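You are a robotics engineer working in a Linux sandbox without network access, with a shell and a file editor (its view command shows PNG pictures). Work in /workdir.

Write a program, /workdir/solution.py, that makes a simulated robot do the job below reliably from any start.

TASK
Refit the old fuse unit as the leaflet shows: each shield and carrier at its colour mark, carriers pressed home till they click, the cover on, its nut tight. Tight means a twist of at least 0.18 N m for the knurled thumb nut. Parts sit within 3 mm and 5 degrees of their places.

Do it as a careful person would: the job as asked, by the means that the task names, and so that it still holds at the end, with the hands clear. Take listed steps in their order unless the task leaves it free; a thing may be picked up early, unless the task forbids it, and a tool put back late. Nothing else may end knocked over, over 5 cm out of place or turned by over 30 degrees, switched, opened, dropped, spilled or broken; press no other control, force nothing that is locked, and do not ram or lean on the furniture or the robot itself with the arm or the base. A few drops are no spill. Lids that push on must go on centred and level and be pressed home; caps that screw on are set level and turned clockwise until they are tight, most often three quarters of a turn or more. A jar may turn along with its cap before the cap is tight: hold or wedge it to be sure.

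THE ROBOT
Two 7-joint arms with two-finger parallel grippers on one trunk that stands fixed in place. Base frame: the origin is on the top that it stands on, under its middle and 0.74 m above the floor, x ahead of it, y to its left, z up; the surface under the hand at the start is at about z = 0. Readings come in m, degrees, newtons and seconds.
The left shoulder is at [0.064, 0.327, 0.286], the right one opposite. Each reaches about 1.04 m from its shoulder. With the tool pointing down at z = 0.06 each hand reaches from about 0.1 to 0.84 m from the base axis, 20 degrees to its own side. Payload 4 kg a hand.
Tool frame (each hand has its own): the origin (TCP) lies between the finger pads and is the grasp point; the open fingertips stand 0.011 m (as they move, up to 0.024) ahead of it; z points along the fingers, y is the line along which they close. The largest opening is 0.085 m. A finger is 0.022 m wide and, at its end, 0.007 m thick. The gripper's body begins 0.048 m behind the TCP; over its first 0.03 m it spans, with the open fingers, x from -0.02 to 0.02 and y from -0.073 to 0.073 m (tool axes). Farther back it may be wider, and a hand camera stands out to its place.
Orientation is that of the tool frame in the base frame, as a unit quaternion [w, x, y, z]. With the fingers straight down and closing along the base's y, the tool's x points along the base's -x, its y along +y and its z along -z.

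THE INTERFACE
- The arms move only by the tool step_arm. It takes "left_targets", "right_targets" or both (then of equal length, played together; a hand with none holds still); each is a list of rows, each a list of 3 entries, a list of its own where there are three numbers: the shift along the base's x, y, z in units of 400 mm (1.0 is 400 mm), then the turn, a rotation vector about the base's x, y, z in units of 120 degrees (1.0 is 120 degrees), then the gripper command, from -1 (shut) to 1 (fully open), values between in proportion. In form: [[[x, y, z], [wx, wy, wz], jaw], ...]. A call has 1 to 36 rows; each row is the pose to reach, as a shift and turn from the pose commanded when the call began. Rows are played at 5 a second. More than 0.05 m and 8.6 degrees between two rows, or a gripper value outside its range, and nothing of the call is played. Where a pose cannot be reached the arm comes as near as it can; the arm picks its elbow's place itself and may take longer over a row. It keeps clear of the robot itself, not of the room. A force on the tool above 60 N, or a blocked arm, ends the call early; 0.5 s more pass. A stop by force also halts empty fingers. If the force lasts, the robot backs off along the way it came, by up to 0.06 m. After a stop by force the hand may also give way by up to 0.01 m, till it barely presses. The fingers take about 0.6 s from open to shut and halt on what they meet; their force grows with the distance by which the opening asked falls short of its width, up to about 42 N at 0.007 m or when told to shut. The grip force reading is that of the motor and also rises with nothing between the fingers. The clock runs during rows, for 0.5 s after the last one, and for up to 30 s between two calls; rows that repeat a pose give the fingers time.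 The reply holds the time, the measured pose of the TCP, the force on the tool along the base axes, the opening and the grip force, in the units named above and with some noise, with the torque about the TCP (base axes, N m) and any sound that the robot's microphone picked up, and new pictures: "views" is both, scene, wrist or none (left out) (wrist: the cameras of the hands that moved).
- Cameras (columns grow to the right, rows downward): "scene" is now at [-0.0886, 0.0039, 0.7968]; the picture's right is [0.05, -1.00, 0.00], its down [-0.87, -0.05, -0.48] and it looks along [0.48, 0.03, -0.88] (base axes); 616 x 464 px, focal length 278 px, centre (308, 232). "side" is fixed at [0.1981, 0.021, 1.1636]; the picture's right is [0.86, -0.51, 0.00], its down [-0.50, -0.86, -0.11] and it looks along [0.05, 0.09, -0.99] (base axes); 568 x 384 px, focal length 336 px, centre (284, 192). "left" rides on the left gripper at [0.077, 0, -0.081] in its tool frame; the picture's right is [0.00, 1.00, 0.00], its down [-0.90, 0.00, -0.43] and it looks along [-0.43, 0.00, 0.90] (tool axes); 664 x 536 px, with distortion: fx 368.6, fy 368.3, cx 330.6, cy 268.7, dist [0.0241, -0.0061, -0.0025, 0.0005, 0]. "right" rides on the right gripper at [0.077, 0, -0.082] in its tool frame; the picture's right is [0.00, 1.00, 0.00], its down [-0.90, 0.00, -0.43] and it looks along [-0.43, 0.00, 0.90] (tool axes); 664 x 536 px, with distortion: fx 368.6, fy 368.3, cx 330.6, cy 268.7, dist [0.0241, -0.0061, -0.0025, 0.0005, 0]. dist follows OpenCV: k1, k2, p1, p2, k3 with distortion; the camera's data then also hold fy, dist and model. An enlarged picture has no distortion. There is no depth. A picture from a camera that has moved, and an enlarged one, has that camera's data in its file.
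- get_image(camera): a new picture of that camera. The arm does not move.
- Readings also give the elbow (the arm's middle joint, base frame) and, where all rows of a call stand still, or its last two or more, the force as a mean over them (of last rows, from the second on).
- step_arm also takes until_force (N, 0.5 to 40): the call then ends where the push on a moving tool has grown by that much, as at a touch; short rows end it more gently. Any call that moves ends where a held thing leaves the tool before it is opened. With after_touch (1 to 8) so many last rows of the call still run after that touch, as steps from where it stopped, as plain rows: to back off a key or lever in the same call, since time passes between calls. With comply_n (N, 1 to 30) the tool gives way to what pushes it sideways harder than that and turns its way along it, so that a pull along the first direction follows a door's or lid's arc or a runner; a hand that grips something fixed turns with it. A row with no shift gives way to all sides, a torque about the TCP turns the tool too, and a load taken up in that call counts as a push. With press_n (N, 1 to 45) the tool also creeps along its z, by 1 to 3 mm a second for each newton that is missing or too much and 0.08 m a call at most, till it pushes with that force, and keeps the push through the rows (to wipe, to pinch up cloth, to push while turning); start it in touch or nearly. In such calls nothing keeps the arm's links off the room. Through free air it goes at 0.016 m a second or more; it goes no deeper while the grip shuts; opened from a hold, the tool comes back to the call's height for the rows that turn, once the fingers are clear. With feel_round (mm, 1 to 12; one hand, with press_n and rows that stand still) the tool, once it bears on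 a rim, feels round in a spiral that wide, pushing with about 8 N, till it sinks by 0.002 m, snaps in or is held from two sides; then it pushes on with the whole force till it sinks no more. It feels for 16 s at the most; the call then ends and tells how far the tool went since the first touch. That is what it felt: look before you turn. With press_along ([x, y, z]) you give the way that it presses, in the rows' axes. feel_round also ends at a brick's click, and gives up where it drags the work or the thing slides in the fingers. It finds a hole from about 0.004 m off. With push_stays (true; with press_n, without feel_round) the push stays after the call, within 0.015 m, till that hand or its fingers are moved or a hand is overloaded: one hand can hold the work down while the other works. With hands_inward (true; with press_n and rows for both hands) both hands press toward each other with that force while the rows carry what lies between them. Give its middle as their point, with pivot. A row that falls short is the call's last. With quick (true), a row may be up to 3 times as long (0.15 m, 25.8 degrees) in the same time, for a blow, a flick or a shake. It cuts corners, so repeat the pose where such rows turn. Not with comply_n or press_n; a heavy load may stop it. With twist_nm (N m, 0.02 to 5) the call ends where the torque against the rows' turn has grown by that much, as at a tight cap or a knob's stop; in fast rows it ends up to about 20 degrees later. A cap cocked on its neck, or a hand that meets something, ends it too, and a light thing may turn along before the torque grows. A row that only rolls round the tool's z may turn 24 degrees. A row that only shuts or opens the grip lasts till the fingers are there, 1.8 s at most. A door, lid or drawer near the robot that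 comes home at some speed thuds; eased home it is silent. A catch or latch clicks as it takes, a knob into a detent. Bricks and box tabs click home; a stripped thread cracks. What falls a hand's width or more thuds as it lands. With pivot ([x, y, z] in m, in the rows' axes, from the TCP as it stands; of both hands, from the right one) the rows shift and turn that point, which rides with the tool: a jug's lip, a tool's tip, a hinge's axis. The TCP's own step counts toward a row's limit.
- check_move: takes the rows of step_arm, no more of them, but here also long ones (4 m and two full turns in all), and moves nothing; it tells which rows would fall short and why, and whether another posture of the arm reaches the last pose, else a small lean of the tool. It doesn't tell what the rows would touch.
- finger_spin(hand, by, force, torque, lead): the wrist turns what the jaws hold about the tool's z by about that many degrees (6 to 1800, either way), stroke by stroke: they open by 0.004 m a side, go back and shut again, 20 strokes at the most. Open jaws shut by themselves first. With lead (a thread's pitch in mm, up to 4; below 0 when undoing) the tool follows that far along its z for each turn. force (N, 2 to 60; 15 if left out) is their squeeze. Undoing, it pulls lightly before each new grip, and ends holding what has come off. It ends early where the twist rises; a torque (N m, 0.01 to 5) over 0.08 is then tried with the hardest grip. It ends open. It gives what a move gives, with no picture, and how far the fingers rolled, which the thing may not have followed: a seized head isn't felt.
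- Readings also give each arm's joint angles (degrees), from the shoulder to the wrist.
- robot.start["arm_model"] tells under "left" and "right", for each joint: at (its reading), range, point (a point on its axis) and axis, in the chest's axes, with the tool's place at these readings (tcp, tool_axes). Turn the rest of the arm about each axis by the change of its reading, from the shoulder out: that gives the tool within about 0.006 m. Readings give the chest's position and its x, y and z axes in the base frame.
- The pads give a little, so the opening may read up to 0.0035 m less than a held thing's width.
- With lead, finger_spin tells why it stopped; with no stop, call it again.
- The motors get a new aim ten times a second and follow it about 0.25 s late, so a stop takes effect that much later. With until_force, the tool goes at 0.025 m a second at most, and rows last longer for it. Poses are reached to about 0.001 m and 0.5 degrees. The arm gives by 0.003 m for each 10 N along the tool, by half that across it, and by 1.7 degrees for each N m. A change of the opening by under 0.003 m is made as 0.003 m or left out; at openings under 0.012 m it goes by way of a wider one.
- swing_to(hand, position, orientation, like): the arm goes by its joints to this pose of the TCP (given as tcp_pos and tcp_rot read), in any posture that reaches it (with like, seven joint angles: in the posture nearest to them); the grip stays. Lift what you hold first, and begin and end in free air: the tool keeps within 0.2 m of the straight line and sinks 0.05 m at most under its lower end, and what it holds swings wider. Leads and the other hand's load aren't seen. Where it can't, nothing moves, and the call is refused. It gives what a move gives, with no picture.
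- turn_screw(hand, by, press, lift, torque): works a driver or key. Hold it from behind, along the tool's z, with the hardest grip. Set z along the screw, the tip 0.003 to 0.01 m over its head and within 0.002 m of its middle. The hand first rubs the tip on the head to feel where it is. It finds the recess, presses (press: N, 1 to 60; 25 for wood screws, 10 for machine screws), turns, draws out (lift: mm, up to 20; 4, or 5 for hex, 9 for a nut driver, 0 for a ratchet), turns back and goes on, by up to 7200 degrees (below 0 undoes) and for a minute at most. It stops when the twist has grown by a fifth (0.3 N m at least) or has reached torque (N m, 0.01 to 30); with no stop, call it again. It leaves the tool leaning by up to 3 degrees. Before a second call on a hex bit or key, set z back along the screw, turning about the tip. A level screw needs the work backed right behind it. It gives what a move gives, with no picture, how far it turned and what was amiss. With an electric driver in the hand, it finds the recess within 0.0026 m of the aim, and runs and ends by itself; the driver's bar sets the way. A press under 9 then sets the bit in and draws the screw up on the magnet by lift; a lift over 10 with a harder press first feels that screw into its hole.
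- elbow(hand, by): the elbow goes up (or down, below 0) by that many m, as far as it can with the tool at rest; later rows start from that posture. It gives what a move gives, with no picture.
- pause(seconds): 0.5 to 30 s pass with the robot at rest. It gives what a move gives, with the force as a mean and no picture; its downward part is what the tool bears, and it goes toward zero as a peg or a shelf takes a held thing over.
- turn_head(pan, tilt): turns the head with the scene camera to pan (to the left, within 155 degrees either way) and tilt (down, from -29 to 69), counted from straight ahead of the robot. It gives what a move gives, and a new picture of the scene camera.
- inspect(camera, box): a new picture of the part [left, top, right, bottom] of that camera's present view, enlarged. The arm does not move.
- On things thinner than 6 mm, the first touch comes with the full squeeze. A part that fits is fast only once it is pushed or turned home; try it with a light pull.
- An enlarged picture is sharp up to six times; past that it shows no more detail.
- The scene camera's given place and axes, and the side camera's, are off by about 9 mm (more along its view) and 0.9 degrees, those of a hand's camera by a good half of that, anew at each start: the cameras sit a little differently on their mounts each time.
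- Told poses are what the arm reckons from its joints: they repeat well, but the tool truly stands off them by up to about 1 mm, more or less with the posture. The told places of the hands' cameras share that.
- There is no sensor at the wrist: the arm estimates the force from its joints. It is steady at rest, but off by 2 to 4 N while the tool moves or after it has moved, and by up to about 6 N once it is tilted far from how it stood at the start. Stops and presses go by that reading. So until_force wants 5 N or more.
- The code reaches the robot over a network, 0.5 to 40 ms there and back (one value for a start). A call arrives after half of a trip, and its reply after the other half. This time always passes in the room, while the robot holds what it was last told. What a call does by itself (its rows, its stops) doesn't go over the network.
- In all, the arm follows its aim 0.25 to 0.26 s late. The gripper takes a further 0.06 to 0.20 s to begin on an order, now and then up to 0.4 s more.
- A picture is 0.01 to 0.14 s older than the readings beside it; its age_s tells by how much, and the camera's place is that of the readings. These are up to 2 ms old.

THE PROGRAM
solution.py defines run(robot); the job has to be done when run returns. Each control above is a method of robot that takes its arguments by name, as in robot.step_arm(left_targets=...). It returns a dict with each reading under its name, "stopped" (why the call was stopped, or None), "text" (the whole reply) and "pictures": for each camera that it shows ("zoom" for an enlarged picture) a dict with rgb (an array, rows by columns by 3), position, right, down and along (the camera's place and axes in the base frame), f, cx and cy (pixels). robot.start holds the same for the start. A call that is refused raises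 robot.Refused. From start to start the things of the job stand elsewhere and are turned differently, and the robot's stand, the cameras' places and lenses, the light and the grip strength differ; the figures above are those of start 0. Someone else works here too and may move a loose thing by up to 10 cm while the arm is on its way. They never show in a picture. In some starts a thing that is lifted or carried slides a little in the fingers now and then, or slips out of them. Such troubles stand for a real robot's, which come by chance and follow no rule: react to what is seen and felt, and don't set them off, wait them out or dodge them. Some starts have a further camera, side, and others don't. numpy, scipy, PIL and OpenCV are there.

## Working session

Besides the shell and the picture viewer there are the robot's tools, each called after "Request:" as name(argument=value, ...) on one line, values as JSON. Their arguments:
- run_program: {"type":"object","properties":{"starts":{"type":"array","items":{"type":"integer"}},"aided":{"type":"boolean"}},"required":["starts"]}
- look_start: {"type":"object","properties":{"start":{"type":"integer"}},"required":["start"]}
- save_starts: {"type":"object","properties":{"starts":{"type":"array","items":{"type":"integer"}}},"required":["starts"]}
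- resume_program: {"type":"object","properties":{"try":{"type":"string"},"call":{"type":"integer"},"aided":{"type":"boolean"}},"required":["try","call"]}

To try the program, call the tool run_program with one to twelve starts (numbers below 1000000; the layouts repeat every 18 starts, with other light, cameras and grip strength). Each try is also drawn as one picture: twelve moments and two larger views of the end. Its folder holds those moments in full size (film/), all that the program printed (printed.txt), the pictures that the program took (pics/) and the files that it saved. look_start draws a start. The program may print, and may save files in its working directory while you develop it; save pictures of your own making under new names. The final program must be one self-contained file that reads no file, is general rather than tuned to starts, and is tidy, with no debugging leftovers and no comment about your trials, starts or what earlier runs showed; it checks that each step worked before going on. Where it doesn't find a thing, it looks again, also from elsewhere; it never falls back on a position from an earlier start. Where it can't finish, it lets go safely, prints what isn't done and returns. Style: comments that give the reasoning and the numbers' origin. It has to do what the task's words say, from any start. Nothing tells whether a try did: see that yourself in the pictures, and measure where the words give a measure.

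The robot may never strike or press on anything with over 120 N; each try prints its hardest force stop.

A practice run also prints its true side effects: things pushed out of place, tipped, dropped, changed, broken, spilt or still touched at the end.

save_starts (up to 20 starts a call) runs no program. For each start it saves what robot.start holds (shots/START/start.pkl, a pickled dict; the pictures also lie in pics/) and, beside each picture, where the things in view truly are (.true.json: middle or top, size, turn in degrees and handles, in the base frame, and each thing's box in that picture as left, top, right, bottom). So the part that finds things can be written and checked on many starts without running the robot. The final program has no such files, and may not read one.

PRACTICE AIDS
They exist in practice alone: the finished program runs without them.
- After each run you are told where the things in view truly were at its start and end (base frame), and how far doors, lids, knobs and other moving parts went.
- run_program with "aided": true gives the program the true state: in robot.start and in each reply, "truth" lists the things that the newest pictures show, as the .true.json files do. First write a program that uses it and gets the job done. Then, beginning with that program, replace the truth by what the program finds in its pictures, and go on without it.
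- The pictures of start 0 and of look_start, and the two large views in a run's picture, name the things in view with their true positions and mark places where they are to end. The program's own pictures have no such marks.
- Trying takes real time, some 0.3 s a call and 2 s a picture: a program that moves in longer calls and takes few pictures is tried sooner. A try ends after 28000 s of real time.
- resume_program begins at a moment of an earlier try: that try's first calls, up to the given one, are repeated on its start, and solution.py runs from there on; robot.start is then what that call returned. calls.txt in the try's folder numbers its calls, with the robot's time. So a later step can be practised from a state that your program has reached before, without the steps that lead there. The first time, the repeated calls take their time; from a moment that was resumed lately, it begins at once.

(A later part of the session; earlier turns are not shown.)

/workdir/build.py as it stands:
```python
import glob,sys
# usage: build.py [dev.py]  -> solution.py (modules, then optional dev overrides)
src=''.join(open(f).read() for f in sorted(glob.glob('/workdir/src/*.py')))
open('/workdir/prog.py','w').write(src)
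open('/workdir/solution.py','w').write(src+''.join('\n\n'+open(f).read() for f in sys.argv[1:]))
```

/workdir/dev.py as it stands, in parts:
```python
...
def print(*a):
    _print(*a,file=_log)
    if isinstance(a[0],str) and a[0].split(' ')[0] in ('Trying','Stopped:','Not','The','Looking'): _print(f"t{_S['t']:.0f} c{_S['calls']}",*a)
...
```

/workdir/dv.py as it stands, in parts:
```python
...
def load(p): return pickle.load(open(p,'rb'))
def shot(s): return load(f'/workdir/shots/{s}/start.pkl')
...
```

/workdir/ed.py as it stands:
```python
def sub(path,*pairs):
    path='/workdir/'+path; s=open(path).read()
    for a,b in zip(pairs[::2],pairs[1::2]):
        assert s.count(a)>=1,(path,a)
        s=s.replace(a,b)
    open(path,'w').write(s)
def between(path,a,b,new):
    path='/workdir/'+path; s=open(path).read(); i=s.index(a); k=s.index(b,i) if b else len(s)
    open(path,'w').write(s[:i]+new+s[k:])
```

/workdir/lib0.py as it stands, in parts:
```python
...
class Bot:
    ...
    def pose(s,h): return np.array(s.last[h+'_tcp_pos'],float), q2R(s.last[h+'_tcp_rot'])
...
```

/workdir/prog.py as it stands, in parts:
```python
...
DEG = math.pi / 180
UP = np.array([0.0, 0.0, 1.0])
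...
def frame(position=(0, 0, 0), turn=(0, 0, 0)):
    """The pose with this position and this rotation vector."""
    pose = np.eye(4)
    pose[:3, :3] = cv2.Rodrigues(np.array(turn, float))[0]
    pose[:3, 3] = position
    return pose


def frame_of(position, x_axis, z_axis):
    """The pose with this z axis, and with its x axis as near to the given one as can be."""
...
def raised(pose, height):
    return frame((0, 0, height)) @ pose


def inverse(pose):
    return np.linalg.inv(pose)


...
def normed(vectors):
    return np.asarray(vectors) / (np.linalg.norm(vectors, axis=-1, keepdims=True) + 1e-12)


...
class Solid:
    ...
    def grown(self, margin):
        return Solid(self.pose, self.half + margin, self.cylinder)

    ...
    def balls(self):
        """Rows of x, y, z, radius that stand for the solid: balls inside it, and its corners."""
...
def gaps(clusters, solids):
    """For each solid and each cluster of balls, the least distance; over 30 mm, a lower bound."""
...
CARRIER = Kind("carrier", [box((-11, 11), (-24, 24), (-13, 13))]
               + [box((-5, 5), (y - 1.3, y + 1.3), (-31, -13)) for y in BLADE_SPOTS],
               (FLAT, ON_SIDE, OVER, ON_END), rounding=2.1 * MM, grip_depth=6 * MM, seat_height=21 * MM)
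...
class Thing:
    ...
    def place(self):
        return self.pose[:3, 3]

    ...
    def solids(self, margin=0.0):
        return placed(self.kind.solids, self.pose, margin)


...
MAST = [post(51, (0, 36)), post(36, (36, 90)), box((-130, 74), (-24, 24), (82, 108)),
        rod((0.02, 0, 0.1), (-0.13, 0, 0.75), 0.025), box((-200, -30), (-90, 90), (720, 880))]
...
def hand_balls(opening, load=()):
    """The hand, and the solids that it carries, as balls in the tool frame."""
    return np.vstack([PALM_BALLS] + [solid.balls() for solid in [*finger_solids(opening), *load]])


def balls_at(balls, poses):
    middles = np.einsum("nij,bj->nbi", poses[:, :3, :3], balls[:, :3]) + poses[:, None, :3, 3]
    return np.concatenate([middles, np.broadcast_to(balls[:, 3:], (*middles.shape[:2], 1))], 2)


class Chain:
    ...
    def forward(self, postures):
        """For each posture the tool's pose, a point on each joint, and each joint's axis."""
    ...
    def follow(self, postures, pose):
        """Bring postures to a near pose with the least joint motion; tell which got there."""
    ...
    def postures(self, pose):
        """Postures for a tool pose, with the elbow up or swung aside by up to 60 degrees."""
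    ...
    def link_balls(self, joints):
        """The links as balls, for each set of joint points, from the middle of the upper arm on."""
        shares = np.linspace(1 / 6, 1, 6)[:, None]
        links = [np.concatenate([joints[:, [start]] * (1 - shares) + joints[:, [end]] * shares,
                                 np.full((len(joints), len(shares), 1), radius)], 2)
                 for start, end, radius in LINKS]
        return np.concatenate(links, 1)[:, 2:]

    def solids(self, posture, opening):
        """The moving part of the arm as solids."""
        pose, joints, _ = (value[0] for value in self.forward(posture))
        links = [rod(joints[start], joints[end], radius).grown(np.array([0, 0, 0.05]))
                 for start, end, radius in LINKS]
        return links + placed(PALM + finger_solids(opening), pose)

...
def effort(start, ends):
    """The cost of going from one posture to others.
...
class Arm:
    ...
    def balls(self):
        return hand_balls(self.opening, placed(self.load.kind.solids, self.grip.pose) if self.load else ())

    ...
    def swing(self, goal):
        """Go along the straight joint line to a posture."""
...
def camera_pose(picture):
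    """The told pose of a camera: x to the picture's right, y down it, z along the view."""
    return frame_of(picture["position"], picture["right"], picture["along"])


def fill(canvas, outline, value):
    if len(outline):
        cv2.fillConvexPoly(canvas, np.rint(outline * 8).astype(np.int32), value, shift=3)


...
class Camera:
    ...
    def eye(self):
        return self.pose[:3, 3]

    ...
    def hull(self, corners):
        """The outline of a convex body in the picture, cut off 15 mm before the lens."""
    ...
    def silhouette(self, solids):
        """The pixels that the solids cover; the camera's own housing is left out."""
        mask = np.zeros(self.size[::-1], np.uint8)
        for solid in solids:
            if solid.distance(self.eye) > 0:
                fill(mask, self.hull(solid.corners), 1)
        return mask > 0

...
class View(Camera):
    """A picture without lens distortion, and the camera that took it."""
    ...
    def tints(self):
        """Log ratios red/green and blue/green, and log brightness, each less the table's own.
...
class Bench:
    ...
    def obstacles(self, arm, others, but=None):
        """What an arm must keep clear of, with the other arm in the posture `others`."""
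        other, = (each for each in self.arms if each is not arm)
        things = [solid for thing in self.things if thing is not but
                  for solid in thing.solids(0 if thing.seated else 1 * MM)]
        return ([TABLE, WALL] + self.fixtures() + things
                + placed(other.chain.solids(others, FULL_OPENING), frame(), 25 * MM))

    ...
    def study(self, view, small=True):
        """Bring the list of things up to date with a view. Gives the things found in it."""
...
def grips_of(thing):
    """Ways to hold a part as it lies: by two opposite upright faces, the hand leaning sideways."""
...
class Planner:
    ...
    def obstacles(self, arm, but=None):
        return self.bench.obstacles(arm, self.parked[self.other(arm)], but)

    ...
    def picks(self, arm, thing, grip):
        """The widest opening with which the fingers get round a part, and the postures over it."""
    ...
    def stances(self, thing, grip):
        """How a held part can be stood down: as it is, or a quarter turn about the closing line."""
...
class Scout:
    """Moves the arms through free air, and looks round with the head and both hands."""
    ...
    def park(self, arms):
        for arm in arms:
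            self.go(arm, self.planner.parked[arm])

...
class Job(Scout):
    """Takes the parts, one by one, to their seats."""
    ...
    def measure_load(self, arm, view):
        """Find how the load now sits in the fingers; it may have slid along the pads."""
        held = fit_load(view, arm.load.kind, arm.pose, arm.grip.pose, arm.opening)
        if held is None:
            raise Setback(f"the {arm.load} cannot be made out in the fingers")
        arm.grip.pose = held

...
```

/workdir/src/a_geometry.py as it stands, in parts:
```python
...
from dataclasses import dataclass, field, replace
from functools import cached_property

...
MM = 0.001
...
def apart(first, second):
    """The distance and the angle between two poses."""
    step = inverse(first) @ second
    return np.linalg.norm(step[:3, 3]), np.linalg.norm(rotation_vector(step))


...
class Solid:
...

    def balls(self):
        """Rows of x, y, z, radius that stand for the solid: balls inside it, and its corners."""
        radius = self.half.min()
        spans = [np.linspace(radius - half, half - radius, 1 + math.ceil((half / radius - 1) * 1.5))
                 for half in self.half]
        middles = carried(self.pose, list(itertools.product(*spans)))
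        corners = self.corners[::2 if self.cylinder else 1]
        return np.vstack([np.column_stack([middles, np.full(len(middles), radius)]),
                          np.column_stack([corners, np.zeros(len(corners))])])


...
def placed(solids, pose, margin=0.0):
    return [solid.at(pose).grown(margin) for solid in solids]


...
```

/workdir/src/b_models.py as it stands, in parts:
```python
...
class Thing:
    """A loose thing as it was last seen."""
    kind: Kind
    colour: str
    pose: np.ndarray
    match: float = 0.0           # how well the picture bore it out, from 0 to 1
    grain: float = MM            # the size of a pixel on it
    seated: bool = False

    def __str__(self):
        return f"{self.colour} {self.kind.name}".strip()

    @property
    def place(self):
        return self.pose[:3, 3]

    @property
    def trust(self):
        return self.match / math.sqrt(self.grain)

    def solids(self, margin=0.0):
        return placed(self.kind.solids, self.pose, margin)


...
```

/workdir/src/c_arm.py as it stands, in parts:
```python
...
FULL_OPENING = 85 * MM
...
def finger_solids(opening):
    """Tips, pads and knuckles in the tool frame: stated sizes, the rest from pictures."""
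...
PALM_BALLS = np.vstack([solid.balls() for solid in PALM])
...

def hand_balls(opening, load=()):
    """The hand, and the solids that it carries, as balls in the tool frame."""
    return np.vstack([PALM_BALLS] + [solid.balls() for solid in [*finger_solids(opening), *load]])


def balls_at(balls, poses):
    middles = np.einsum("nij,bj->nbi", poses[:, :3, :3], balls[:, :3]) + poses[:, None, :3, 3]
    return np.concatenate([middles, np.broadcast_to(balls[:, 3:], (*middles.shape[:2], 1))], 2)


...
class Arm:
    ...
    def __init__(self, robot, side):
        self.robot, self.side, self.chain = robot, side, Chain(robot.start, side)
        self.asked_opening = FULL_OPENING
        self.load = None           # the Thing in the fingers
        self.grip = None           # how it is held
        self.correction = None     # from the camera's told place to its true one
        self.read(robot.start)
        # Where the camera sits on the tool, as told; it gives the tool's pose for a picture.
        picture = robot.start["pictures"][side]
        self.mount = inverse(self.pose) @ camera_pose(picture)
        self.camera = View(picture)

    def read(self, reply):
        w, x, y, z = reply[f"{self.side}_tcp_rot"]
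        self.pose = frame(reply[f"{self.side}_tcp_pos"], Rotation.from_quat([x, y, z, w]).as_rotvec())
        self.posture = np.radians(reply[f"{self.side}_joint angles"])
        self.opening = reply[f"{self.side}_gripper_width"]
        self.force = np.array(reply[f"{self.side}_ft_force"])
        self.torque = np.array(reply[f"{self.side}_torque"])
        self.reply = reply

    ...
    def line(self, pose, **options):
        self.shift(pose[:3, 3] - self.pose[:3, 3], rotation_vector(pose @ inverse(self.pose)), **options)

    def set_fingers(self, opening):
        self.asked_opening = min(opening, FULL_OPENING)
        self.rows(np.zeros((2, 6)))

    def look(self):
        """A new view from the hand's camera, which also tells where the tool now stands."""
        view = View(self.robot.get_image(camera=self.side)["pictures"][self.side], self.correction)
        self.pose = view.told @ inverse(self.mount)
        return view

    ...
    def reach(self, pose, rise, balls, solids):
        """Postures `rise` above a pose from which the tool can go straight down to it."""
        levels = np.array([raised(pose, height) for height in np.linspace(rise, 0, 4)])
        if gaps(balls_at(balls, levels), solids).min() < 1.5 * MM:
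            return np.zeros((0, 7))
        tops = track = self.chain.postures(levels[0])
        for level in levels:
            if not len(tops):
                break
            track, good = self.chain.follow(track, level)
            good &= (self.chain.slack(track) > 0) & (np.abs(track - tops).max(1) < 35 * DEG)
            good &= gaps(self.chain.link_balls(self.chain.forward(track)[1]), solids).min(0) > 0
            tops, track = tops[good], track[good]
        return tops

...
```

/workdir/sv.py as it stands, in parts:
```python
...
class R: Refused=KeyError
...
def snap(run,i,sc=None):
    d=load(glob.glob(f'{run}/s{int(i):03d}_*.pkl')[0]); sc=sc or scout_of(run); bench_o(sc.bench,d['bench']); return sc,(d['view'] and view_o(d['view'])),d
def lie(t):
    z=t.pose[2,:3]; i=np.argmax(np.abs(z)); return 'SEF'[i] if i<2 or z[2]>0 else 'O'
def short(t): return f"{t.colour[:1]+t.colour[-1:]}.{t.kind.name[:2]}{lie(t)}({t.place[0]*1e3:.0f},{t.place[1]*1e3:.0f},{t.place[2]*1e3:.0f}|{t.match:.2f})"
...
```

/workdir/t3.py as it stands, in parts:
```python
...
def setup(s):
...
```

```bash
cd /workdir && sed -n 38,50p runs/011_start0/calls.txt; cat t10.py; python3 - <<'E'
from dv import *
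s=shot(0); print(np.array(s['arm_model']['right']['range']))
E
grep -v study runs/011_start3/log.txt | cut -c1-230 | sed -n 60,150p
```

```text
38 84.5 s swing_to
39 87.0 s swing_to
40 87.1 s get_image
41 90.9 s swing_to
42 92.8 s swing_to
43 92.8 s get_image
44 94.1 s swing_to
45 98.8 s swing_to
46 102.1 s swing_to
47 105.0 s swing_to
48 114.0 s swing_to
49 114.0 s get_image
50 115.6 s swing_to
from sv import *
run=rundir(11,0); sc,v,d=snap(run,17); b=sc.bench; t=b.known(SHIELD,'white'); seat=b.unit@frame((-.108,0,.002))
m=sc.planner.next_move(t,seat); a=m.arm; o=sc.planner.other(a); print(a.side,a.posture/DEG,m.pick/DEG,o.posture/DEG)
sol=b.obstacles(a,sc.planner.parked[o])+[CLUTTER]; rt=a.route(a.posture,m.pick,a.balls(),sol); print(np.array(rt)/DEG)
q=a.posture
for g in rt:
    Q=np.linspace(q,g,12); P=a.chain.forward(Q)[0]
    for nm,S in (('mast',MAST),('lfoot',o.chain.foot),('rfoot',a.chain.foot)): print(nm,a.clearances(Q,a.balls(),S).min(1)*1e3)
    print(P[:,:3,3].T); q=g
[[-175.  175.]
 [-126.  126.]
 [-175.  175.]
 [   2.  145.]
 [-175.  175.]
 [-117.  117.]
 [-175.  175.]]
   let go left [24.2  1.5  3.5] F [-1.  -1.8 -0.3]
[s52 c180 t328]   check
   seated [-0.1  0.2 -0.2] [-0.  -0.  -0.3]
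[s53 c180 t328] === advance blue shield
   plan blu.shF(229,328,6|0.85) right FINAL lean 0 w52 o74 0.1s
   plan blu.shF(227,329,6|0.91) right FINAL lean 0 w52 o74 0.1s
[s55 c195 t359]   load blue shield shift [0.  0.3 1.3] [0.  7.5 0. ] share 0.76 w 0.052
   unit [ 0.1 -0.1  0.1] [-0.1  0.  -0. ]
   lower gap 0.4 off [-0.4 -0.5  0.4] [0.1 0.2 0.1] F [-0.4 -0.2  5. ] t 363.6
   let go right [-23.5   0.4   2.5] F [-0.4 -0.2  5. ]
[s56 c200 t366]   check
   seated [ 0.6  0.2 -0.4] [-0.  -0.3 -0.2]
[s57 c200 t366] === advance yellow shield
   plan yel.shF(320,348,5|0.95) left FINAL lean 0 w52 o74 0.1s
   plan yel.shF(322,347,6|0.90) left FINAL lean 0 w52 o74 0.1s
[s59 c213 t394]   load yellow shield shift [-1.5  0.3  1. ] [0.  2.1 0. ] share 0.92 w 0.052
   unit [0.4 2.2 0.5] [-0.  -0.1 -0.4]
   lower gap -1.5 off [-1.   0.2 -1.5] [ 0.1  0.1 -0.2] F [ 1.5 -3.   1.1] t 399.1
   let go left [109.5   1.1   1.1] F [ 1.5 -3.   1.1]
[s60 c218 t402]   check
   seated [ 0.5 -0.2 -0.4] [-0.  -0.2  0.2]
[s61 c218 t402] === advance white carrier
   plan whi.caF(418,-230,33|0.68) left FINAL lean 0 w48 o70 0.1s
   plan whi.caF(418,-232,34|0.98) left FINAL lean 0 w48 o70 0.1s
[s63 c230 t422]   load white carrier shift [-0.5  0.2  0.9] [-0.  -2.2  0. ] share 0.79 w 0.0481
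   unit [0.3 1.6 0.8] [-0.1 -0.  -0.5]
   stopped: stopped in row 4 (left hand): the force on the tool changed by as much as was asked; the commanded pose now lies on the row's line, as far along as the tool got step_arm c 232
   lower gap 15.4 off [-0.1 -0.8 15.4] [ 0.1 -0.  -0.3] F [ 0.3 -0.2  0.9] t 426.8
   stopped: stopped in row 6 (left hand): it sank and bears again, or is held from two sides; the commanded pose is now the measured one step_arm c 233
   call {'press_n': 8, 'feel_round': 3} [295.3 181.8  85. ] [ 0.4 -2.7 -1.8] ['the left tool went since the first touch: [-0.0005, -0.0014, -0.0102]', 'stopped in row 6 (left hand): it sank and bears again, or is held from two sid
   heard snap step_arm c 234
   call {'press_n': 30} [295.6 181.6  78.1] [-3.6 -2.3 20.6] ['heard: snap']
   let go left [-105.7    2.6   19.7] F [-3.6 -2.3 20.6]
[s64 c237 t436]   check
   seated [-0.8 -0.4 -0.4] [-0.  -0.1 -0.4]
[s65 c237 t436] === advance grey carrier
peek [140. 470.   0.]
peek [ 140. -420.    0.]
peek [550. 350.   0.]
peek [90. 10.  0.]
peek [170. 690.   0.]
peek [ 180. -570.    0.]
peek [490. 510.   0.]
peek [ 650. -340.    0.]
peek [750. 130.   0.]
Trying again: the grey carrier is nowhere to be seen
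[s81 c272 t499] === advance red carrier
   plan red.caS(212,-287,11|0.75) right stage [ 420. -460.   31.] lean 50 w48 o70 0.5s
   plan red.caS(214,-288,11|0.83) right stage [ 420. -460.   31.] lean 50 w48 o70 0.5s
[s83 c286 t523]   load red carrier shift [-0.6  0.4 -0.4] [-0.1  1.1  0. ] share 0.68 w 0.0481
   lower gap 0.2 off [0.2 0.6 0.1] [ 0.1  0.2 -0.2] F [0.9 0.8 4.5] t 527.8
   let go right [536.4 124.8 -10.8] F [0.9 0.8 4.5]
[s84 c290 t531] === advance red carrier
   plan red.caF(421,-460,31|0.83) right FINAL lean 0 w48 o70 0.1s
   plan red.caF(420,-460,31|0.69) right FINAL lean 0 w48 o70 0.1s
[s86 c304 t555]   load red carrier shift [ 0.7  0.1 -0.4] [-0.  -1.6 -0. ] share 0.59 w 0.0481
   unit [-0.1  0.5  0.7] [-0.  0.  0.]
   stopped: stopped in row 4 (right hand): the force on the tool changed by as much as was asked; the commanded pose now lies on the row's line, as far along as the tool got step_arm c 306
   lower gap 17.0 off [-0.6  0.4 17. ] [-0.1 -0.2  0.4] F [-1.7  2.8  2. ] t 559.0
   stopped: stopped in row 6 (right hand): it sank and bears again, or is held from two sides; the commanded pose is now the measured one step_arm c 307
   call {'press_n': 8, 'feel_round': 3} [294.  137.7  90.1] [-2.   2.   1.6] ['the right tool went since the first touch: [-0.0002, -0.0037, -0.0058]', 'stopped in row 6 (right hand): it sank and bears again, or is held from two s
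[s87 c309 t566]   load red carrier shift [ 0.3 -0.1 -0.3] [-0.1  0.1  0. ] share 0.64 w 0.0481
   unit [-0.   0.4  0.7] [-0.  0. -0.]
   stopped: stopped in row 5 (right hand): the force on the tool changed by as much as was asked; the commanded pose now lies on the row's line, as far along as the tool got step_arm c 311
   lower gap 16.6 off [ 0.   0.  16.6] [ 0.  -0.  -0.1] F [0.  1.8 1. ] t 570.0
   call {'press_n': 8, 'feel_round': 3} [293.6 139.   83.4] [-1.1 -1.9  9.9] ['the right tool went since the first touch: [-0.0002, -0.0008, -0.0042]']
   call {'press_n': 30} [293.8 139.4  82.4] [-3.4 -7.8 29.3] []
   heard snap step_arm c 314
   call {'press_n': 45} [293.7 142.   73.5] [ -4.2 -10.2  42.3] ['heard: snap']
   let go right [-67.8   0.5  16.7] F [ -4.2 -10.2  42.3]
[s88 c317 t596]   check
   seated [-1.4  0.4 -0.2] [-0.  -0.1  1.9]
[s89 c317 t596] === advance green carrier
   plan gre.caF(339,-251,33|0.53) right FINAL lean 0 w48 o70 0.2s
   plan gre.caF(337,-252,34|0.53) right FINAL lean 0 w48 o70 0.2s
[s91 c330 t617]   load green carrier shift [-0.9  0.1  1.7] [-0.   0.4 -0. ] share 0.52 w 0.0481
   unit [ 0.1 -0.1  0.3] [-0.   0.  -0.1]
   stopped: stopped in row 7 (right hand): the force on the tool changed by as much as was asked; the commanded pose now lies on the row's line, as far along as the tool got step_arm c 332
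   lower gap 4.2 off [-1.7 -0.4  4.2] [ 0.1  0.  -0.2] F [ 0.9  1.2 -3.7] t 621.6
   heard snap step_arm c 333
   call {'press_n': 30} [293.7  51.4  76.8] [-6.1 -8.1 29.3] ['heard: snap']
   let go right [25.4  0.2 17.6] F [-6.1 -8.1 29.3]
[s92 c336 t627]   check
   seated [ 1.  -0.4 -0.2] [-0.  -0.   0.4]
[s93 c336 t627] === advance blue carrier
   plan blu.caF(428,-280,33|0.68) right FINAL lean 0 w48 o70 0.1s
   plan blu.caF(430,-282,34|0.56) right FINAL lean 0 w48 o70 0.1s
[s95 c349 t648]   load blue carrier shift [-0.1  0.1  1.7] [-0.  -3.5  0. ] share 0.51 w 0.0481
   unit [-0.   0.3  0.5] [-0.   0.1 -0. ]
   stopped: stopped in row 5 (right hand): the force on the tool changed by as much as was asked; the commanded pose now lies on the row's line, as far along as the tool got step_arm c 351
   lower gap 14.3 off [-1.1 -0.3 14.3] [ 0.3 -0.1 -0.2] F [ 0.4 -1.   0.6] t 652.6
```

```bash
cd /workdir && cat > t11.py <<'E'
from sv import *
# in-hand fits against truth
for run in sys.argv[1:]:
  for f in sorted(glob.glob(f'{run}/s*_load.pkl')):
    i=int(os.path.basename(f)[1:4]); r=R(); r.start=load(f'{run}/start.pkl'); j=Job(r); _,v,d=snap(run,i,j); arm=[a for a in j.arms if a.load][0]
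    g=arm.grip.pose.copy(); k=arm.load.kind
    try: j.measure_load(arm,v)
    except Setback: print(i,'FAIL'); continue
    P=arm.pose@arm.grip.pose; c=P[:3,3]-(P[:3,2]*.009 if k is CARRIER else 0)
    T=d['truth']; T=T['things'] if isinstance(T,dict) else T
    t=min(T,key=lambda t:np.linalg.norm(np.array(t.get('centre',(9,9,9)))-c))
    u=[t for t in T if 'unit' in t['name'] or 'stud' in t['name']]
    e=(c-np.array(t['centre']))@arm.pose[:3,:3]*1e3
    print(i,arm.side[0],arm.load,'err(tool)',e,'tilt est',round(math.acos(min(1,abs(P[2,2])))/DEG,1),'true',t.get('tilt'),'prior err',((arm.pose@g)[:3,3]-P[:3,3])@arm.pose[:3,:3]*1e3)
print(t,u)
E
python3 t11.py runs/011_start0 runs/011_start3
```

```text
20 l grey shield err(tool) [0.18 0.06 1.12] tilt est 0.4 true 0 prior err [ 0.03 -0.31  0.23]
23 l grey shield err(tool) [-0.04  0.29  0.28] tilt est 0.5 true 0 prior err [-0.04 -0.34  0.44]
27 l red shield err(tool) [-0.01  0.41 -0.12] tilt est 1.3 true 0 prior err [-0.4  -0.28 -2.04]
31 l green shield err(tool) [-0.87  0.33  1.07] tilt est 0.2 true 0 prior err [-0.51 -0.36 -0.02]
35 r blue shield err(tool) [-0.67 -0.21  0.25] tilt est 0.5 true 0 prior err [-0.34 -0.09 -0.3 ]
58 l yellow shield err(tool) [0.01 0.69 0.33] tilt est 0.3 true 1 prior err [-0.81 -0.31 -0.32]
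25 r white shield err(tool) [-2.36  1.51  0.76] tilt est 0.5 true 0 prior err [-1.01 -0.56  1.08]
28 r white shield err(tool) [ 0.94 -1.54  0.42] tilt est 0.1 true 0 prior err [-0.92 -0.36  0.73]
40 l grey shield err(tool) [-0.23 -0.3  -0.33] tilt est 0.5 true 0 prior err [-0.01 -0.18 -0.3 ]
43 l grey shield err(tool) [-0.53  0.18  0.45] tilt est 0.5 true 0 prior err [ 0.52 -0.45  0.16]
47 l red shield err(tool) [-0.58  0.42  0.24] tilt est 0.2 true 0 prior err [-0.06 -0.41  0.17]
51 l green shield err(tool) [-0.66  0.07  0.43] tilt est 0.1 true 0 prior err [ 0.1  -0.4  -0.25]
55 r blue shield err(tool) [ 0.55 -1.75  0.81] tilt est 1.4 true 0 prior err [-0.63 -0.36 -0.71]
59 l yellow shield err(tool) [-0.11  0.28  0.35] tilt est 0.5 true 0 prior err [ 0.68 -0.39  0.22]
63 l white carrier err(tool) [-0.48  0.21  0.34] tilt est 1.4 true 1 prior err [-0.54 -0.28  0.7 ]
83 r red carrier err(tool) [ 0.44  0.82 -0.79] tilt est 1.0 true 0 prior err [ 0.38 -0.55  0.31]
86 r red carrier err(tool) [ 0.52 -1.21  0.62] tilt est 1.2 true 0 prior err [-0.96 -0.36 -0.32]
87 r red carrier err(tool) [ 0.96 -1.2  -0.24] tilt est 0.9 true 2 prior err [-1.2  -0.22  0.33]
91 r green carrier err(tool) [-0.3  -1.26  1.06] tilt est 0.8 true 1 prior err [-0.51 -0.12  0.65]
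95 r blue carrier err(tool) [ 0.24 -1.73  0.06] tilt est 0.5 true 0 prior err [-1.02 -0.28  0.31]
99 r yellow carrier err(tool) [ 0.36 -1.23  0.54] tilt est 0.2 true 1 prior err [-0.5  -0.27  0.19]
{'name': 'fuse carrier', 'centre': [0.295, -0.032, 0.135], 'size': [0.022, 0.048, 0.044], 'yaw': -90.0, 'tilt': 1, 'foot_top_z': [0.113, 0.157]} [{'name': 'fuse unit leaflet', 'centre': [0.594, -0.103, 0.133], 'size': [0.42, 0.193, 0.265], 'yaw': -91.0, 'tilt': 0, 'foot_top_z': [0.0, 0.265]}]
```

```bash
cd /workdir && cat > ex8.py <<'E'
np.set_printoptions(precision=1,suppress=True,linewidth=220)
def run(robot):
    s=Scout(robot); L,Rr=s.arms; s.park(s.arms)
    own={'mast':MAST,'lfoot':L.chain.foot,'rfoot':Rr.chain.foot}
    def parts(a,q,S):
        P,J,_=a.chain.forward(q); return round(gaps(balls_at(a.balls(),P),S).min()*1e3),round(gaps(a.chain.link_balls(J),S).min()*1e3)
    def probe(a,start,way,name):
        Q=a.chain.postures(start)
        if not len(Q): print('none',name); return
        q=Q[np.argmin(effort(a.posture,Q))]
        try: a.swing(q)
        except Setback as e: print('start',name,e); return
        rows=[[(np.array(way)*0.005*(i+1)/.4).tolist(),[0,0,0],1] for i in range(36)]
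        r=robot.check_move(**{a.side+'_targets':rows}); print(name,'CHECK',r['text'][:330].replace('\n',' | '))
        q=a.posture; T=[]
        for i in range(36):
            q,ok=a.chain.follow(q,frame(np.array(way)*0.005*(i+1))@a.pose); q=q[0]; T.append(q)
        C=[parts(a,q,own[name]) for q in T]; print('  rows',[(i+1,c) for i,c in enumerate(C) if -12<min(c)<45][::2])
        last=next((i for i,c in enumerate(C) if min(c)<2),35); home=a.posture
        for i in range(last,-1,-1):
            try: a.swing(T[i]); print('  swing ok at',i+1,C[i],'tried from',last+1,C[last]); a.swing(home); break
            except Setback as e: msg=str(e)
        if i<last: print('  ',msg)
    D=-UP
    probe(Rr,frame_of((.25,.2,.16),(1,0,0),D),normed(np.array([-.186,.127,0])),'lfoot')
    probe(Rr,frame_of((.25,.2,.16),(-1,1,0),(-.4,.4,-.7)),normed(np.array([-.186,.127,0])),'lfoot')
    probe(Rr,frame_of((.27,0,.15),(1,0,0),D),(-1,0,0),'mast')
    probe(Rr,frame_of((.27,0,.15),(0,1,0),(-.6,0,-.7)),(-1,0,0),'mast')
    probe(Rr,frame_of((.30,-.33,.15),(0,1,0),(-.7,0,-.7)),(-1,0,0),'rfoot')
    # the refused leg
    for name,goal in (('x',None),):
        q0=np.radians([-76.8,12.5,-0.8,117.2,-5.7,74.6,-11.1]); s.park([Rr]); Rr.swing(q0)
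        for g in np.radians(LEGS):
            for share in (1,.75,.5,.25):
                try: Rr.swing(q0+(g-q0)*share); print('leg ok',share); break
                except Setback as e: print('leg',share,e)
            q0=Rr.posture
E
python3 t10.py
```

```text
right [-76.8  12.5  -0.8 117.2  -5.7  74.6 -11.1] [  51.05   52.    -54.88  114.53  -63.84  -44.94 -106.08] [-85.6   8.4   3.5  91.1  -0.4  80.8  -0.8]
[[ -11.95   23.16  -21.87  122.16  -20.22   36.8   -85.73]
 [  51.05   52.    -54.88  114.53  -63.84  -44.94 -106.08]]
mast [226.33 231.01 233.78 234.67 233.67 230.82 226.18 219.81 211.22 194.77 176.26 155.82]
lfoot [540.91 535.35 526.99 515.84 501.96 485.43 466.34 444.83 421.08 395.26 367.61 338.4 ]
rfoot [50.99 33.83 43.86 53.82 56.61 52.73 49.05 45.58 42.31 39.25 36.39 33.73]
[[ 0.14  0.18  0.21  0.25  0.28  0.31  0.34  0.36  0.38  0.39  0.39  0.39]
 [-0.52 -0.52 -0.51 -0.49 -0.47 -0.44 -0.41 -0.37 -0.33 -0.29 -0.24 -0.19]
 [ 0.22  0.2   0.19  0.18  0.18  0.17  0.16  0.15  0.15  0.14  0.14  0.13]]
mast [155.82 138.45 118.84  97.23  73.85  48.91  84.82  63.62  43.58  59.72  40.23  48.44]
lfoot [338.4  307.66 274.83 240.34 204.67 168.33 131.9   87.69  39.    43.72  30.46   2.47]
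rfoot [33.73 34.32 35.83 38.07 40.89 44.12 47.6  51.18 54.76 58.22 61.51 61.91]
[[ 0.39  0.4   0.41  0.4   0.39  0.37  0.34  0.31  0.27  0.22  0.18  0.13]
 [-0.19 -0.13 -0.07 -0.01  0.05  0.1   0.15  0.19  0.22  0.24  0.25  0.26]
 [ 0.13  0.13  0.13  0.13  0.13  0.13  0.13  0.13  0.13  0.12  0.11  0.11]]
```

```bash
cd /workdir && echo "LEGS=[[-11.95,23.16,-21.87,122.16,-20.22,36.8,-85.73],[51.05,52.,-54.88,114.53,-63.84,-44.94,-106.08]]" >> ex8.py && python3 build.py ex8.py
```

```text
(no output)
```

Request:
run_program(starts=[0])

```text
start 0: the program ran to its end; ended at 86 s after 35 calls; force stops 0; side effects: none; picture: runs/012_start0/film.png
truly, at the start (base frame, m): fuse shield middle [0.135, 0.265, 0.006], turned -104.0 degrees; fuse shield middle [0.326, 0.444, 0.006], turned -92.0 degrees; fuse shield middle [0.221, 0.324, 0.006], turned -173.0 degrees; fuse shield middle [0.371, 0.304, 0.006], turned -113.0 degrees; fuse shield middle [0.186, 0.497, 0.006], turned -147.0 degrees; fuse shield middle [0.288, 0.314, 0.006], turned -85.0 degrees; fuse cover middle [0.507, 0.412, 0.029], turned -12.0 degrees; fuse carrier middle [0.421, -0.265, 0.026], turned -87.0 degrees; fuse carrier middle [0.1, -0.052, 0.011], turned 116.0 degrees; fuse carrier middle [0.424, -0.318, 0.026], turned -87.0 degrees; fuse carrier middle [0.339, -0.27, 0.026], turned -87.0 degrees; fuse carrier middle [0.135, -0.195, 0.011], turned -26.0 degrees; fuse carrier middle [0.418, -0.213, 0.026], turned -87.0 degrees; knurled thumb nut middle [0.196, -0.419, 0.008], turned -61.0 degrees; fuse unit leaflet middle [0.564, 0.055, 0.133], turned -98.0 degrees; carrier holder middle [0.38, -0.268, 0.011], turned -87.0 degrees
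truly, at the end (base frame, m): fuse shield middle [0.135, 0.265, 0.006], turned -104.0 degrees; fuse shield middle [0.326, 0.444, 0.006], turned -92.0 degrees; fuse shield middle [0.221, 0.324, 0.006], turned -173.0 degrees; fuse shield middle [0.371, 0.304, 0.006], turned -113.0 degrees; fuse shield middle [0.186, 0.497, 0.006], turned -147.0 degrees; fuse shield middle [0.288, 0.314, 0.006], turned -85.0 degrees; fuse cover middle [0.507, 0.412, 0.029], turned -12.0 degrees; fuse carrier middle [0.421, -0.265, 0.026], turned -87.0 degrees; fuse carrier middle [0.1, -0.052, 0.011], turned 116.0 degrees; fuse carrier middle [0.424, -0.318, 0.026], turned -87.0 degrees; fuse carrier middle [0.339, -0.27, 0.026], turned -87.0 degrees; fuse carrier middle [0.135, -0.195, 0.011], turned -26.0 degrees; fuse carrier middle [0.418, -0.213, 0.026], turned -87.0 degrees; knurled thumb nut middle [0.196, -0.419, 0.008], turned -61.0 degrees; fuse unit leaflet middle [0.568, 0.123, 0.133], turned -96.0 degrees
lfoot CHECK right hand would fall short: row 25, 26, 27, 28, 29, 30, 31, 32, 33, 34, 35, 36 (row 25: the arm would meet the other arm; short by 0.006 m and 0.0 degrees; no clear posture reaches the last pose from here)
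  rows [(1, (31, 95)), (15, (37, 36)), (17, (28, 26)), (19, (18, 16)), (21, (8, 6)), (23, (-2, -4))]
  swing ok at 22 (3, 1) tried from 22 (3, 1)
lfoot CHECK right hand would fall short: row 31, 32, 33, 34, 35, 36 (row 31: the arm would meet the other arm; short by 0.004 m and 0.0 degrees; no clear posture reaches the last pose from here)
  rows [(1, (43, 79)), (3, (33, 74)), (5, (38, 68)), (14, (60, 42)), (16, (52, 36)), (18, (44, 111)), (20, (34, 101)), (22, (24, 91)), (24, (14, 81)), (26, (5, 71)), (28, (-5, 61))]
  swing ok at 27 (0, 66) tried from 27 (0, 66)
mast CHECK every row is in reach
  rows [(1, (73, 43)), (3, (64, 37)), (5, (56, 31)), (9, (39, 105)), (11, (30, 103)), (13, (36, 101)), (18, (44, 97)), (20, (36, 96)), (29, (43, 67)), (31, (39, 57)), (33, (36, 48)), (35, (29, 38))]
  swing ok at 36 (24, 33) tried from 36 (24, 33)
mast CHECK every row is in reach
  rows [(13, (43, 46)), (15, (34, 43)), (17, (47, 39)), (19, (37, 35)), (21, (50, 32)), (24, (38, 103)), (30, (44, 91)), (32, (37, 87)), (34, (27, 84)), (36, (18, 80))]
  swing ok at 36 (18, 80) tried from 36 (18, 80)
rfoot CHECK right hand would fall short: row 29, 30, 31, 32, 33, 34, 35, 36 (row 29: the arm would meet the robot's body; short by 0.006 m and 0.0 degrees; no clear posture reaches the last pose from here)
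  rows [(5, (44, 67)), (7, (34, 66)), (9, (39, 60)), (15, (60, 42)), (17, (50, 36)), (19, (41, 31)), (21, (32, 71)), (23, (23, 72)), (25, (16, 73)), (27, (9, 73)), (29, (2, 74)), (31, (-8, 67))]
  swing ok at 27 (9, 73) tried from 30 (-3, 72)
   refused: it found no way there; nothing moved
leg ok 1
leg 1 refused: it found no way there; nothing moved
leg ok 0.75
```

```bash
cd /workdir && cat > t12.py <<'E'
from t3 import *
for s,xy in ((6,(.09,.01)),(7,(.226,-.384)),(12,(.189,-.36)),(9,(.104,-.005))):
    b,p=setup(s)
    for a in b.arms: a.posture=p.parked[a]; a.pose=a.chain.forward(a.posture)[0][0]
    t=min(b.things,key=lambda t:np.linalg.norm(t.place[:2]-xy))
    print('L',s,t.kind.name,t.place,'y axis yaw',round(math.degrees(math.atan2(t.pose[1,1],t.pose[0,1]))),'z',t.pose[:3,2],[(o.kind.name,(o.place-t.place)[:2]) for o in b.things if o is not t and np.linalg.norm(o.place-t.place)<.13])
    for a in b.arms:
        ok=[]
        for g in grips_of(t):
            o,q=p.picks(a,t,g); tool=t.pose@inverse(g.pose)
            if len(q): ok.append(f"w{g.width*1e3:.0f}l{g.lean/DEG:.0f}{'lo' if tool[2,0]<-.01 else ''}>{[(l,round(n/DEG)) for l,n,_ in p.stances(t,g) if l<1 or n<.3]}".replace(' ',''))
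        print('  ',a.side,' '.join(ok))
E
python3 t12.py
```

```text
L 6 shield [0.09 0.01 0.01] y axis yaw -40 z [ 0. -0.  1.] []
   left 
   right 
L 7 carrier [ 0.23 -0.38  0.01] y axis yaw 126 z [0.81 0.59 0.  ] [('carrier', array([-0.09, -0.04])), ('holder', array([ 0.09, -0.08]))]
   left 
   right 
L 12 carrier [ 0.19 -0.37  0.01] y axis yaw 36 z [ 0.59 -0.81  0.  ] [('carrier', array([ 0.07, -0.09]))]
   left 
   right 
L 9 carrier [ 0.1  -0.01  0.01] y axis yaw -74 z [-0.96 -0.28  0.  ] [('carrier', array([ 0.03, -0.11]))]
   left 
   right 
```

```bash
cd /workdir && cat > t12.py <<'E'
from t3 import *
for s,xy in ((6,(.09,.01)),(7,(.226,-.384)),(12,(.189,-.36)),(9,(.104,-.005))):
    b,p=setup(s)
    for a in b.arms: a.posture=p.parked[a]; a.pose=a.chain.forward(a.posture)[0][0]
    t=min(b.things,key=lambda t:np.linalg.norm(t.place[:2]-xy))
    print('L',s,t.kind.name,t.place*1e3)
    a=b.arms[1]; sol=p.obstacles(a,t); rows={}
    for g in grips_of(t):
        tool=t.pose@inverse(g.pose); hb=hand_balls(g.width+.008)
        G=gaps(balls_at(hb,tool[None]),sol)[:,0]; G2=gaps(balls_at(hb,np.array([raised(tool,h) for h in (.027,.053,.08)])),sol).min(1)
        ik=[len(x.chain.postures(tool)) for x in b.arms]; lk=[]
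        for x in b.arms:
            Q=x.chain.postures(tool); lk.append(round(gaps(x.chain.link_balls(x.chain.forward(Q)[1]),p.obstacles(x,t)).min(0).max()*1e3) if len(Q) else None)
        if G.min()>.0 and any(l is not None and l>-15 for l in lk): print(f"  w{g.width*1e3:.0f} z{tool[:3,2]} cam{'lo' if tool[2,0]<-.01 else 'hi'} bottom {G.min()*1e3:.0f}({G.argmin()}) up {G2.min()*1e3:.0f}({G2.argmin()}) links {lk}")
E
python3 t12.py
```

```text
L 6 shield [91. 11.  6.]
  w26 z[-0.66  0.56 -0.5 ] camhi bottom 4(0) up -12(4) links [14, 14]
  w26 z[-0.59  0.49 -0.64] camhi bottom 4(0) up -12(4) links [39, 39]
  w26 z[-0.49  0.41 -0.77] camhi bottom 4(0) up -14(4) links [35, 35]
  w26 z[-0.49  0.41 -0.77] camlo bottom 4(0) up -14(4) links [37, 35]
  w26 z[-0.38  0.32 -0.87] camhi bottom 1(4) up -13(4) links [31, 31]
  w26 z[-0.38  0.32 -0.87] camlo bottom 1(4) up -13(4) links [31, 31]
  w52 z[-0.56 -0.66 -0.5 ] camhi bottom 3(2) up -9(4) links [25, 25]
  w52 z[-0.49 -0.59 -0.64] camhi bottom 3(2) up -9(4) links [None, 34]
  w52 z[-0.41 -0.49 -0.77] camhi bottom 4(2) up -8(4) links [None, 43]
  w52 z[-0.41 -0.49 -0.77] camlo bottom 4(2) up -8(4) links [None, 43]
  w52 z[-0.32 -0.38 -0.87] camhi bottom 5(2) up -7(4) links [None, 31]
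  w52 z[-0.32 -0.38 -0.87] camlo bottom 5(2) up -7(4) links [None, 31]
  w52 z[-0.22 -0.26 -0.94] camhi bottom 4(4) up -7(4) links [18, 18]
  w52 z[-0.22 -0.26 -0.94] camlo bottom 2(4) up -7(4) links [18, 18]
L 7 carrier [ 233.28 -378.71   11.  ]
  w26 z[ 0.1  -0.14 -0.98] camhi bottom 2(13) up 14(47) links [-10, None]
  w26 z[ 0.1  -0.14 -0.98] camlo bottom 2(12) up 2(12) links [-10, None]
  w26 z[-0.2   0.28 -0.94] camhi bottom 4(0) up 12(47) links [None, 39]
  w26 z[-0.2   0.28 -0.94] camlo bottom 4(0) up 12(47) links [None, 39]
  w26 z[-0.29  0.4  -0.87] camhi bottom 4(0) up 13(47) links [None, 36]
  w26 z[-0.29  0.4  -0.87] camlo bottom 4(0) up 13(47) links [None, 40]
  w26 z[-0.38  0.52 -0.77] camhi bottom 3(47) up 16(47) links [None, 40]
  w26 z[-0.38  0.52 -0.77] camlo bottom 0(47) up 14(31) links [None, 40]
  w26 z[-0.45  0.62 -0.64] camhi bottom 1(47) up 17(47) links [None, 24]
L 12 carrier [ 194.29 -367.28   11.  ]
  w26 z[-0.4  -0.29 -0.87] camhi bottom 4(0) up 20(47) links [31, 31]
  w26 z[-0.28 -0.2  -0.94] camhi bottom 4(0) up 19(47) links [36, None]
  w26 z[-0.28 -0.2  -0.94] camlo bottom 3(16) up 19(47) links [36, None]
  w26 z[-0.14 -0.1  -0.98] camhi bottom 4(0) up 3(12) links [23, None]
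  w26 z[-0.14 -0.1  -0.98] camlo bottom 4(0) up 19(47) links [23, None]
  w26 z[ 0. -0. -1.] camhi bottom 6(0) up 8(12) links [-12, None]
L 9 carrier [95.35 -7.48 11.  ]
  w48 z[-0.83 -0.24 -0.5 ] camhi bottom 4(0) up -6(4) links [15, 15]
  w48 z[-0.74 -0.21 -0.64] camhi bottom 4(0) up -6(4) links [38, 37]
  w48 z[-0.62 -0.18 -0.77] camhi bottom 5(0) up -6(4) links [35, 35]
  w48 z[-0.62 -0.18 -0.77] camlo bottom 5(0) up -6(4) links [35, 35]
  w48 z[-0.48 -0.14 -0.87] camhi bottom 5(0) up -5(4) links [37, 37]
  w48 z[-0.48 -0.14 -0.87] camlo bottom 5(0) up -5(4) links [37, 37]
  w48 z[-0.33 -0.09 -0.94] camlo bottom 5(0) up -4(4) links [31, 31]
  w48 z[-0.17 -0.05 -0.98] camlo bottom 0(4) up -3(4) links [16, 16]
  w26 z[-0.18  0.62 -0.77] camhi bottom 4(0) up -12(4) links [-1, None]
  w26 z[-0.18  0.62 -0.77] camlo bottom 0(40) up -12(4) links [-1, None]
  w26 z[-0.14  0.48 -0.87] camhi bottom 2(4) up -12(4) links [25, None]
  w26 z[-0.14  0.48 -0.87] camlo bottom 2(4) up -12(4) links [25, None]
```

```bash
cd /workdir
cat > e1.py <<'E'
from ed import *
A='src/c_arm.py'
sub(A,'''        self.camera = View(picture)
''','')
sub(A,'''        picture = robot.start["pictures"][side]
        self.mount = inverse(self.pose) @ camera_pose(picture)
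''','''        self.mount = inverse(self.pose) @ camera_pose(robot.start["pictures"][side])
''')
sub(A,'''        self.force = np.array(reply[f"{self.side}_ft_force"])
        self.torque = np.array(reply[f"{self.side}_torque"])
''','')
between(A,'def hand_balls(','def balls_at(','''@lru_cache
def hand_balls(opening, kind=None, grip=None):
    """The hand, and a thing of this kind in this grip, as balls in the tool frame."""
    load = placed(kind.solids, grip.pose) if kind else []
    return np.vstack([PALM_BALLS] + [solid.balls() for solid in finger_solids(opening) + load])


''')
between(A,'    def set_fingers(','    def look(','''    def settle(self, pose):
        """Take out the last of the miss at a pose; the joints stick, and stop up to 1 mm short."""
        for _ in range(3):
            distance, angle = apart(self.pose, pose)
            if distance < 0.25 * MM and angle < 0.2 * DEG:
                return
            self.line(pose)

    def set_fingers(self, opening):
        if min(opening, FULL_OPENING) != self.asked_opening:
            self.asked_opening = min(opening, FULL_OPENING)
            self.rows(np.zeros((2, 6)))

''')
between(A,'    def balls(self):','        if gaps(balls_at(balls, levels)','''    def balls(self):
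        return hand_balls(self.opening, self.load.kind, self.grip) if self.load else hand_balls(self.opening)

    def reach(self, pose, lift, balls, solids):
        """Postures with the tool shifted off a pose by `lift`, from which it can go straight there."""
        levels = np.array([frame(share * lift) @ pose for share in np.linspace(1, 0, 4)])
''')
sub('src/a_geometry.py','from functools import cached_property','from functools import cached_property, lru_cache')
sub('src/b_models.py','''    seated: bool = False

''','''    seated: bool = False
    shades: tuple = ()           # of a white or grey part: how white each view found it

''')
E
cat ed.py; python3 e1.py
```

```text
def sub(path,*pairs):
    path='/workdir/'+path; s=open(path).read()
    for a,b in zip(pairs[::2],pairs[1::2]):
        assert s.count(a)>=1,(path,a)
        s=s.replace(a,b)
    open(path,'w').write(s)
def between(path,a,b,new):
    path='/workdir/'+path; s=open(path).read(); i=s.index(a); k=s.index(b,i) if b else len(s)
    open(path,'w').write(s[:i]+new+s[k:])
```

```bash
cd /workdir && cat > t9.py <<'E'
from sv import *
rows=[]
for run in sorted(glob.glob('runs/01[01]*')):
    s=int(run.split('start')[1])
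    W={0:[(.135,.265),(.421,-.265)],3:[(.079,.229),(.417,-.231)],5:[(.132,-.032),(.475,-.552)],7:[(.118,.076),(.363,-.459)]}[s]
    G={0:[(.186,.497),(.135,-.195)],3:[(.163,.384),(.176,-.401)],5:[(.079,.092),(.264,-.611)],7:[(.343,.241),(.199,-.611)]}[s]
    for f in sorted(glob.glob(f'{run}/s*_study.pkl'))[:40]:
        i=int(os.path.basename(f)[1:4]); sc,v,d=snap(run,i)
        for t in sc.bench.study(v,**d['k']):
            if t.colour in('white','grey'):
                c='W' if np.linalg.norm(np.array(W)-t.place[:2],axis=1).min()<.02 else 'G' if np.linalg.norm(np.array(G)-t.place[:2],axis=1).min()<.02 else '?'
                solid=t.solids()[0]; cs=solid.grown(-2*MM).corners; top=np.zeros(v.size[::-1],np.uint8); fill(top,v.hull(cs[np.argsort(cs[:,2])[4:]]),1)
                face,table=v.tints[top>0],v.tints[v.silhouette([solid.grown(45*MM)])&v.table]
                red,blue,light=np.median(face[face[:,2]>=np.median(face[:,2])],0); l2=light-np.percentile(table[:,2],70)
                rows.append((run[-10:],c,t.kind.name[:2]+lie(t),'H' if v.eye[2]>.7 else 'w',f'{l2:.2f}/{red-blue:.2f}',i))
import itertools
for k,g in itertools.groupby(sorted(rows),key=lambda r:r[:4]):
    g=list(g); print(*k,' '.join(r[4] for r in g[:7]),[r[5] for r in g] if k[1]=='?' else '')
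E
python3 t9.py
```

```text
010_start0 G caS H -0.14/0.19 -0.15/0.19 
010_start0 G shF w -0.12/0.19 -0.15/0.19 
010_start0 W caF H 0.36/0.27 
010_start0 W caF w 0.33/0.25 
010_start0 W shF H 0.33/0.27 0.34/0.26 0.34/0.27 0.35/0.27 
010_start0 W shF w 0.30/0.26 0.34/0.26 
010_start5 G caF H -0.14/0.21 
010_start5 G caF w -0.06/0.20 -0.09/0.20 -0.11/0.20 
010_start5 W caS H 0.37/0.28 0.37/0.29 
010_start5 W caS w 0.37/0.26 
010_start5 W shF H 0.39/0.27 0.39/0.28 
010_start5 W shF w 0.37/0.25 
010_start7 G caS w -0.15/0.20 
010_start7 G shF H -0.14/0.22 
010_start7 W caF H 0.44/0.28 
010_start7 W caF w 0.49/0.26 
010_start7 W shF H 0.38/0.27 0.39/0.26 
010_start7 W shF w 0.37/0.25 
011_start0 ? shF w -0.21/0.19 [22]
011_start0 G caS H -0.14/0.19 -0.14/0.19 -0.14/0.19 -0.15/0.19 -0.15/0.19 -0.15/0.19 
011_start0 G shF w -0.14/0.19 -0.20/0.20 
011_start0 W caF H 0.36/0.27 0.36/0.27 0.36/0.27 
011_start0 W caF w 0.41/0.26 
011_start0 W shF H 0.33/0.26 0.33/0.26 0.33/0.26 0.33/0.27 0.33/0.27 0.33/0.27 0.33/0.27 
011_start0 W shF w 0.20/0.29 0.27/0.26 0.31/0.26 0.32/0.26 0.33/0.26 
011_start0 W shS H 0.38/0.27 
011_start3 ? shF w -0.20/0.20 0.31/0.27 [42, 27]
011_start3 G caS w -0.01/0.19 -0.08/0.19 -0.15/0.19 
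011_start3 G shF w -0.12/0.19 -0.12/0.19 -0.15/0.19 -0.15/0.19 
011_start3 W caF H 0.48/0.27 0.49/0.27 0.49/0.27 0.49/0.27 0.49/0.27 0.50/0.27 0.51/0.27 
011_start3 W caF w 0.40/0.26 0.45/0.25 
011_start3 W caO H 0.48/0.27 
011_start3 W caO w 0.47/0.27 
011_start3 W shF H 0.31/0.26 0.31/0.27 0.39/0.27 0.40/0.27 
011_start3 W shF w 0.30/0.26 
```

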